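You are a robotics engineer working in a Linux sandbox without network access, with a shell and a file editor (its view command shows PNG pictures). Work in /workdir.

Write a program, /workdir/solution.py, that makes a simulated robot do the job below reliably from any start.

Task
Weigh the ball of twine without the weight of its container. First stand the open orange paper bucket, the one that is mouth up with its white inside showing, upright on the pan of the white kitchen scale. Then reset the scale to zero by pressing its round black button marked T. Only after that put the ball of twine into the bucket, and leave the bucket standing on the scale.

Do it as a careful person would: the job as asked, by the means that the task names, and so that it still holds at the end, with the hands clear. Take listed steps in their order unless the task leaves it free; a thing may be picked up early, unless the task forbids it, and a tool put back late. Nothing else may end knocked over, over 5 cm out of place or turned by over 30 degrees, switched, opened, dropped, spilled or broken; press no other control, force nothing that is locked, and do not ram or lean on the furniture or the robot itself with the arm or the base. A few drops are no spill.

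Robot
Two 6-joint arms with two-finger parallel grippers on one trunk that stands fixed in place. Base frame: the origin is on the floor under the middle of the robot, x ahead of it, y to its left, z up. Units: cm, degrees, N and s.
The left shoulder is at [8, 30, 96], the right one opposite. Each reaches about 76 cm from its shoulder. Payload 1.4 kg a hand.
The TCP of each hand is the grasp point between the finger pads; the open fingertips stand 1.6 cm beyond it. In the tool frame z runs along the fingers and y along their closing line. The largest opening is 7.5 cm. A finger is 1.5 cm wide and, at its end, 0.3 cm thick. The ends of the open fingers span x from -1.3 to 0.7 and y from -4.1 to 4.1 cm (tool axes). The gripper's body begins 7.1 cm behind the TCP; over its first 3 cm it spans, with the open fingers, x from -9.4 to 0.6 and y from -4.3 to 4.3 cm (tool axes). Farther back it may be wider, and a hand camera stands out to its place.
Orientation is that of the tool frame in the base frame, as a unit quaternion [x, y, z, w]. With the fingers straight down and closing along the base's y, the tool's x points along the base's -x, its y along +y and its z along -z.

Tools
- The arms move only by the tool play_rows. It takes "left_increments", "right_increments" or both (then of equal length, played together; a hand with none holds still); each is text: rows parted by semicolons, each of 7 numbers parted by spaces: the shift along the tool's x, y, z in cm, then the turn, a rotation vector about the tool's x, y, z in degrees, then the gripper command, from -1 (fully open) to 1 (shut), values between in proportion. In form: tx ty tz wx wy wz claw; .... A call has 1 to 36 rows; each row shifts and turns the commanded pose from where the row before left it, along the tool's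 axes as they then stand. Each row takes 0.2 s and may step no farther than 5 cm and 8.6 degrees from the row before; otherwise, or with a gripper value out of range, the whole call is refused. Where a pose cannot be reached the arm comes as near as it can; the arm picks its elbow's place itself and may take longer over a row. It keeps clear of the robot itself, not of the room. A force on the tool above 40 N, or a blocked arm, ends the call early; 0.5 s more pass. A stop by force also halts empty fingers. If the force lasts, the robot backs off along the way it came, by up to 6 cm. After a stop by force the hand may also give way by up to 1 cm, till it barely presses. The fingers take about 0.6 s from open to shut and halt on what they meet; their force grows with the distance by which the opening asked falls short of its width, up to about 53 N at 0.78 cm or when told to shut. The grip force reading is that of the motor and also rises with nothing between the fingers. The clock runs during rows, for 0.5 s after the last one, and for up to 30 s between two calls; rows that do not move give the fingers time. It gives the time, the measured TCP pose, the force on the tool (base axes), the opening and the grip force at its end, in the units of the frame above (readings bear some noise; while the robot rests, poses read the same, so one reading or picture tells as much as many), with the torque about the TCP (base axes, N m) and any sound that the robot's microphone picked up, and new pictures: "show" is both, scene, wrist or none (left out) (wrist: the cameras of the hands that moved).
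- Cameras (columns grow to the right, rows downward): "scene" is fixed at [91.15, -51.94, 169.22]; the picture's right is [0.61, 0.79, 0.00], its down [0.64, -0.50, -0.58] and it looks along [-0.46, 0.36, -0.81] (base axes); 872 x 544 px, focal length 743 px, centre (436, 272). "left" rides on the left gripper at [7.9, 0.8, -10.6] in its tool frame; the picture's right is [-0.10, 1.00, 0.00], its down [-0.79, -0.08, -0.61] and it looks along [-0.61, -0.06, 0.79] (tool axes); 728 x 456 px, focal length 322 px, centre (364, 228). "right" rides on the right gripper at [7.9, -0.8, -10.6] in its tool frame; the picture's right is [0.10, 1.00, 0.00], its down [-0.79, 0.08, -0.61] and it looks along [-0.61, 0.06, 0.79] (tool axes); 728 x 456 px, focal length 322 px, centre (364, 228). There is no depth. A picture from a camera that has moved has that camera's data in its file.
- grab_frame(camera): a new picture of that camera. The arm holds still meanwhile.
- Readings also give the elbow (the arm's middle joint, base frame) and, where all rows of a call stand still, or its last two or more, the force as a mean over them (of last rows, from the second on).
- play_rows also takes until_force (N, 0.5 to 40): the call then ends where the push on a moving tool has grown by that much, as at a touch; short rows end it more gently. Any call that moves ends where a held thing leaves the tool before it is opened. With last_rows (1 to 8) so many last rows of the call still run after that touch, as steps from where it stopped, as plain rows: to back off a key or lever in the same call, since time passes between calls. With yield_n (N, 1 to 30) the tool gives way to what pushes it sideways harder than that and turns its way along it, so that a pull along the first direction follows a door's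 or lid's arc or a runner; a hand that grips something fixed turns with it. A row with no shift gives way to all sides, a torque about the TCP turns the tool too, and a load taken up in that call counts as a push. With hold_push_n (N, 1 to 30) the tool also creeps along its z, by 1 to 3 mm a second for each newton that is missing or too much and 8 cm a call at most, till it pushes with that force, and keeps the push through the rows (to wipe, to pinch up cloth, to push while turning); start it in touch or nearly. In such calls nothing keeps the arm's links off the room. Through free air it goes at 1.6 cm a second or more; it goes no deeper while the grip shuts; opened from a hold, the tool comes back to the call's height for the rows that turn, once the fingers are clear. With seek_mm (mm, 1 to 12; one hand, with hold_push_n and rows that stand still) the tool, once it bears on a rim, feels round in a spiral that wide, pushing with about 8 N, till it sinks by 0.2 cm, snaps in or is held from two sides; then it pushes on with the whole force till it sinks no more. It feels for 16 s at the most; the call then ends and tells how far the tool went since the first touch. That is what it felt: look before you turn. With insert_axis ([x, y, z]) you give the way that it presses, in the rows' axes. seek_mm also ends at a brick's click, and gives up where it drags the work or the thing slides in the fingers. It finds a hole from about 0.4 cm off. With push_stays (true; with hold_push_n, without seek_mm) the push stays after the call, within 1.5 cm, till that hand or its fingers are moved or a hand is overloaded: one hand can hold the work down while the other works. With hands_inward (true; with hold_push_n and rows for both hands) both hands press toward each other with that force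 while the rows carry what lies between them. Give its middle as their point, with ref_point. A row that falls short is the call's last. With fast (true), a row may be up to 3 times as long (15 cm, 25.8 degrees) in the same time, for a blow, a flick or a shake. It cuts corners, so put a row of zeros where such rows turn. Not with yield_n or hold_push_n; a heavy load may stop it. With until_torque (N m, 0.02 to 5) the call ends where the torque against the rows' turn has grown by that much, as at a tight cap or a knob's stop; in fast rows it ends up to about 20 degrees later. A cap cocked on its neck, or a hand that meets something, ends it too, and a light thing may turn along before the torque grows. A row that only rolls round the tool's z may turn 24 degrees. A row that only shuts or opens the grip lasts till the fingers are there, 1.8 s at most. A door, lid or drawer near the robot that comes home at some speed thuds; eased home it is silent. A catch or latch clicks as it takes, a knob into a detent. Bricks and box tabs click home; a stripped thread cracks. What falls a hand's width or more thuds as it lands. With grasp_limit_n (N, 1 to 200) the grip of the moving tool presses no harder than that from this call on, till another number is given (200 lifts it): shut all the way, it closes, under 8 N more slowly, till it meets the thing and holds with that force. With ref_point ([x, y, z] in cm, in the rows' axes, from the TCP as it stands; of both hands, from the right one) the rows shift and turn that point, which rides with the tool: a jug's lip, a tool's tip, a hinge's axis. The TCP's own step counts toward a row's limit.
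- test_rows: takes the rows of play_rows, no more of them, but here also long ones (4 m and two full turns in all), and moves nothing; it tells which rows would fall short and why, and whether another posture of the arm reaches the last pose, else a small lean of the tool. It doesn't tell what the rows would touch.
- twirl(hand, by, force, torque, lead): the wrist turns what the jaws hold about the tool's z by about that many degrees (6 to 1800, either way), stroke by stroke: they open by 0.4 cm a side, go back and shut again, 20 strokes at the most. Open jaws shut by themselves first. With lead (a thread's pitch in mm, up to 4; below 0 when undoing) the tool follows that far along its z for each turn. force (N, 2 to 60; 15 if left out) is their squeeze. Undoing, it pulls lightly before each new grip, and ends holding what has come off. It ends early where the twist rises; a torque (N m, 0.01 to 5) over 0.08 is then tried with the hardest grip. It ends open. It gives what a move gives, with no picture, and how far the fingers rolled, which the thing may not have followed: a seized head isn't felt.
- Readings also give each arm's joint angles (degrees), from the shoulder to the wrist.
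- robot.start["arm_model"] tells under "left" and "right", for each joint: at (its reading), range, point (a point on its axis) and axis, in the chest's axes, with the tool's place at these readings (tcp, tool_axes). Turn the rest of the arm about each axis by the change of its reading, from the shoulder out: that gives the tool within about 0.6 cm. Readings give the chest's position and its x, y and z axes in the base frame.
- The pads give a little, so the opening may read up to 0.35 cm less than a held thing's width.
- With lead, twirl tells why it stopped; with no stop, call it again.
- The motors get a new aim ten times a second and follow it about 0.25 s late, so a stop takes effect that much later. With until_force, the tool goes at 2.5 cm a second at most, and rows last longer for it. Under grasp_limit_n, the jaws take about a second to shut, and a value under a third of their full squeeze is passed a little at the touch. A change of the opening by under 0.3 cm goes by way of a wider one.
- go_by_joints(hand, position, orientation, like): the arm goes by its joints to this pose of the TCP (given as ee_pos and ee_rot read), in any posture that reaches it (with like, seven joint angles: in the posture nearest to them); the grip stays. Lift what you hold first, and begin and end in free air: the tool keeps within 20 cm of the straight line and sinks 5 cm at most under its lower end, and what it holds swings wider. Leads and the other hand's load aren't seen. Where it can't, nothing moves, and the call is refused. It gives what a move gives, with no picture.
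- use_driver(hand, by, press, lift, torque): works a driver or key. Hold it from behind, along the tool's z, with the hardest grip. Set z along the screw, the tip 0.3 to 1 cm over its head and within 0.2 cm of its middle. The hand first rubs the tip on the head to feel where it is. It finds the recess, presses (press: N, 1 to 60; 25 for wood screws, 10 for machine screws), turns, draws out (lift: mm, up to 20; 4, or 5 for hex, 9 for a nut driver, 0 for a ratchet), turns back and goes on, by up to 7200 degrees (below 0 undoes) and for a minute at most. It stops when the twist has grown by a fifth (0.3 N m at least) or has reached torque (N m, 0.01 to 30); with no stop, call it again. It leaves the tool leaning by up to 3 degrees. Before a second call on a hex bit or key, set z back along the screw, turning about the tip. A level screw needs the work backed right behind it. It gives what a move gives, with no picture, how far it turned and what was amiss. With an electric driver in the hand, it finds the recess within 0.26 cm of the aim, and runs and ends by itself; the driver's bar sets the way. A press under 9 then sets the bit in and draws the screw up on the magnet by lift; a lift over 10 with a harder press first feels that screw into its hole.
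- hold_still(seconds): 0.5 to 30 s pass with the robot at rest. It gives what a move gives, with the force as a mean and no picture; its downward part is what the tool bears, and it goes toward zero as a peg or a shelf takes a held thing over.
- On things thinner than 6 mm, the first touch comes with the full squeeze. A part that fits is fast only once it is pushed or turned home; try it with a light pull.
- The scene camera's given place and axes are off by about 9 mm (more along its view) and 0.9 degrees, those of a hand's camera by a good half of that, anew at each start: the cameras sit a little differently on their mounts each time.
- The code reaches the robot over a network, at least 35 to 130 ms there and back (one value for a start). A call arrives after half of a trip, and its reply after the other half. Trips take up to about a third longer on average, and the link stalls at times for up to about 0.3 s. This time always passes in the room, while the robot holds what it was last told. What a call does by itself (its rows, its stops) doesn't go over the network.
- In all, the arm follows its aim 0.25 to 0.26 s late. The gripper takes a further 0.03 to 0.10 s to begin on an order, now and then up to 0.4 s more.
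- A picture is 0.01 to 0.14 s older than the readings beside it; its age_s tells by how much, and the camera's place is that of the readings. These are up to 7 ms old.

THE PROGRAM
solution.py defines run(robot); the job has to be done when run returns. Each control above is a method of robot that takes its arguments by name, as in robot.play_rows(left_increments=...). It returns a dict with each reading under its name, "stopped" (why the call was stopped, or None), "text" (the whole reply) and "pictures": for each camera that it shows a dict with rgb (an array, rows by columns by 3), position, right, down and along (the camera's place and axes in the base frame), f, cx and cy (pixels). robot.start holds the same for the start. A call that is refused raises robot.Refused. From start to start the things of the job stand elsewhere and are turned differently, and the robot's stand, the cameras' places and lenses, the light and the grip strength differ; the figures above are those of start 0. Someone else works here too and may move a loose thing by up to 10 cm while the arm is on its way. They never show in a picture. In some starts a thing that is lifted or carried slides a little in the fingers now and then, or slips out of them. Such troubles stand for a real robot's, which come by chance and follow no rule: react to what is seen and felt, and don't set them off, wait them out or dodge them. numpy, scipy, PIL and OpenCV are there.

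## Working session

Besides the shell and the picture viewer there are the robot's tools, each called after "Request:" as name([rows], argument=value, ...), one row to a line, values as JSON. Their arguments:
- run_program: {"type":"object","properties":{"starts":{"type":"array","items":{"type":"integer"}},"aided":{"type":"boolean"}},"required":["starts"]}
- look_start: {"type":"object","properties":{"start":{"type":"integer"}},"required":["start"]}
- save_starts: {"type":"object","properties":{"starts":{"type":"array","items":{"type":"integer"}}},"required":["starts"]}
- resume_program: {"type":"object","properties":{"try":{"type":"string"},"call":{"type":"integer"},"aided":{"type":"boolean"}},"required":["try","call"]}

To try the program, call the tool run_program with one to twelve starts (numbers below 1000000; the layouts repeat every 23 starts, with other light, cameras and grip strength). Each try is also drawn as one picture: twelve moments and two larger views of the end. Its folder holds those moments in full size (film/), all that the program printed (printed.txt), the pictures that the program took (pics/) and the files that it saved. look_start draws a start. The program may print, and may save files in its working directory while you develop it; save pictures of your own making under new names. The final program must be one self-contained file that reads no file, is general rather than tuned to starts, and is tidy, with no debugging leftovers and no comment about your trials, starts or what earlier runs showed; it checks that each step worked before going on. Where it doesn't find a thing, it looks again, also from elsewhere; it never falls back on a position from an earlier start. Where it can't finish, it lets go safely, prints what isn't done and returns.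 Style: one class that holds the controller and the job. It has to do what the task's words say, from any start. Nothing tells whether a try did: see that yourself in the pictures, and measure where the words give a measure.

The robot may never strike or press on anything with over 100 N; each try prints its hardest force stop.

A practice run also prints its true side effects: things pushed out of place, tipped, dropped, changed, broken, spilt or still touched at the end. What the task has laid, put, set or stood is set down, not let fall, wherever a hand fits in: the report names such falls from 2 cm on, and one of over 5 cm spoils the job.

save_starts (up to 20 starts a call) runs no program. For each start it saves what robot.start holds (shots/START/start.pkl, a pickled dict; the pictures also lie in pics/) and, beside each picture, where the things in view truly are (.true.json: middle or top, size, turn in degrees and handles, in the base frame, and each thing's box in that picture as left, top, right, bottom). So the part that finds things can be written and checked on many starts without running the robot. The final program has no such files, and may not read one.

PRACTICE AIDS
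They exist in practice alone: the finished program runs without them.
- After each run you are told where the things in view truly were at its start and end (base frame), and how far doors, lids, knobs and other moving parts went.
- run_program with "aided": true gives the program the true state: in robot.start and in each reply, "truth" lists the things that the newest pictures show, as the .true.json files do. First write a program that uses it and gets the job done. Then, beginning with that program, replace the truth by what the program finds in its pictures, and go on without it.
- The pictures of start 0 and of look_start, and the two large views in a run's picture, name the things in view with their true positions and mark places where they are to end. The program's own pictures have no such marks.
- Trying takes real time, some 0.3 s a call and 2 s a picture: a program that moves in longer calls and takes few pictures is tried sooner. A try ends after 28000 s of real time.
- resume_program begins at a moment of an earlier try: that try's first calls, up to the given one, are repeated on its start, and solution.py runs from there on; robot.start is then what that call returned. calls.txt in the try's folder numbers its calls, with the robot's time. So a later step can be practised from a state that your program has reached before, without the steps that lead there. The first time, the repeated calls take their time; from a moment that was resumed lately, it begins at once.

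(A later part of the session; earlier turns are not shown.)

View /workdir/dev/c.jpg

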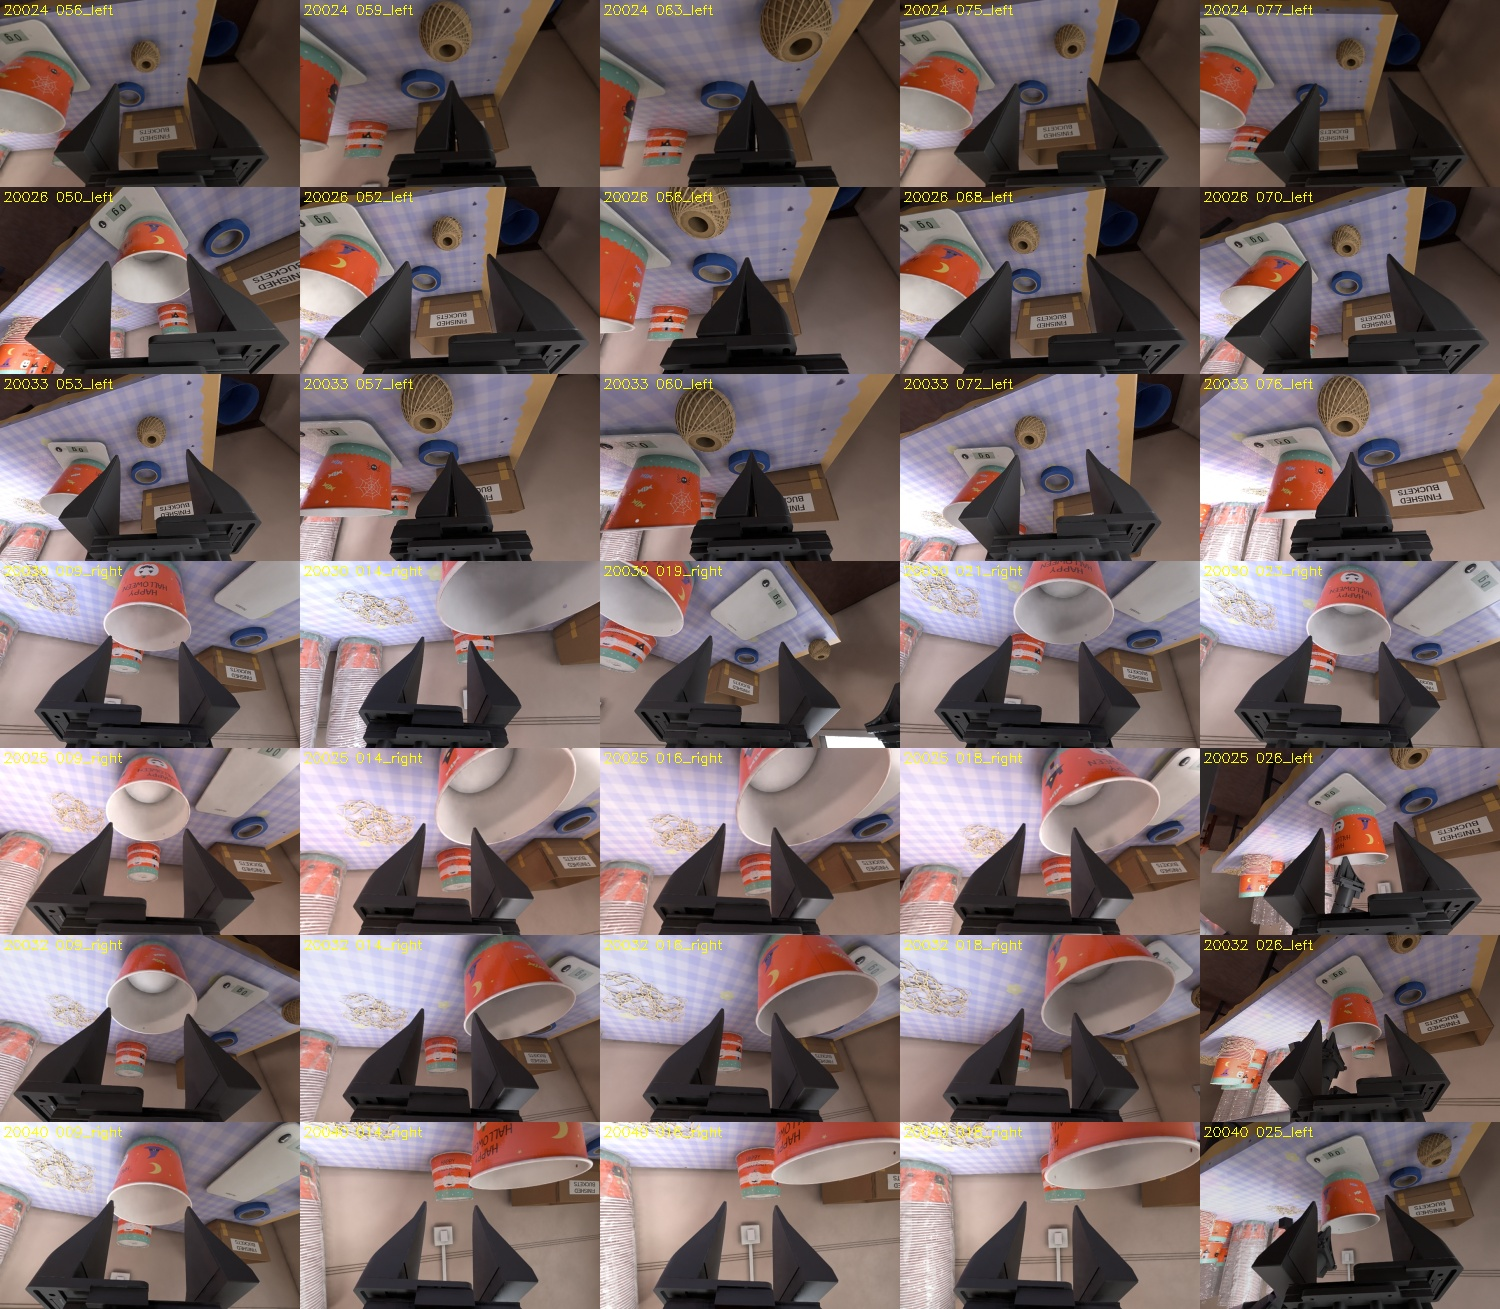

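View /workdir/runs/022_start20040/film.png

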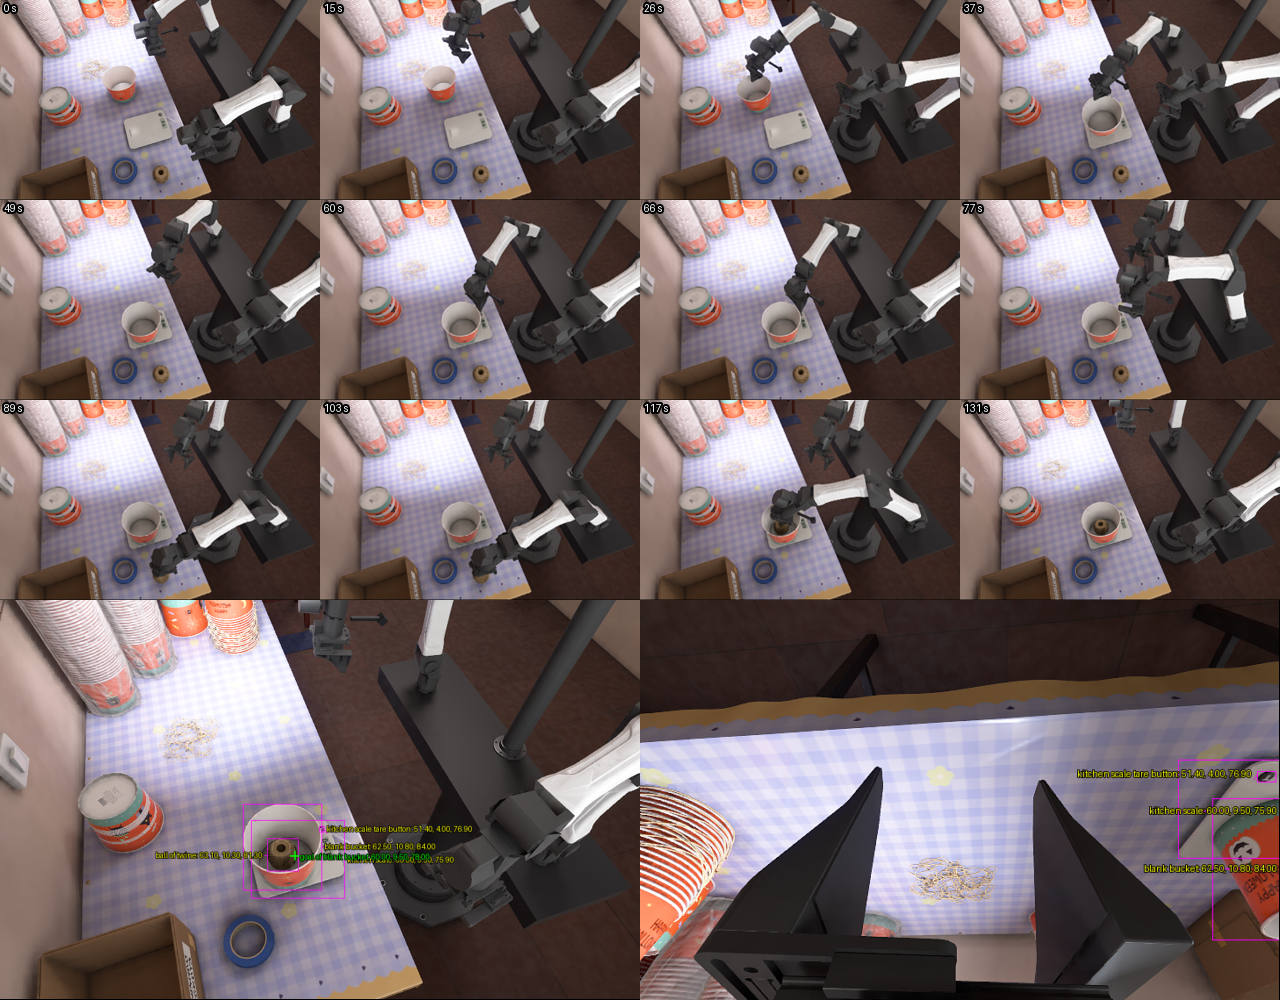

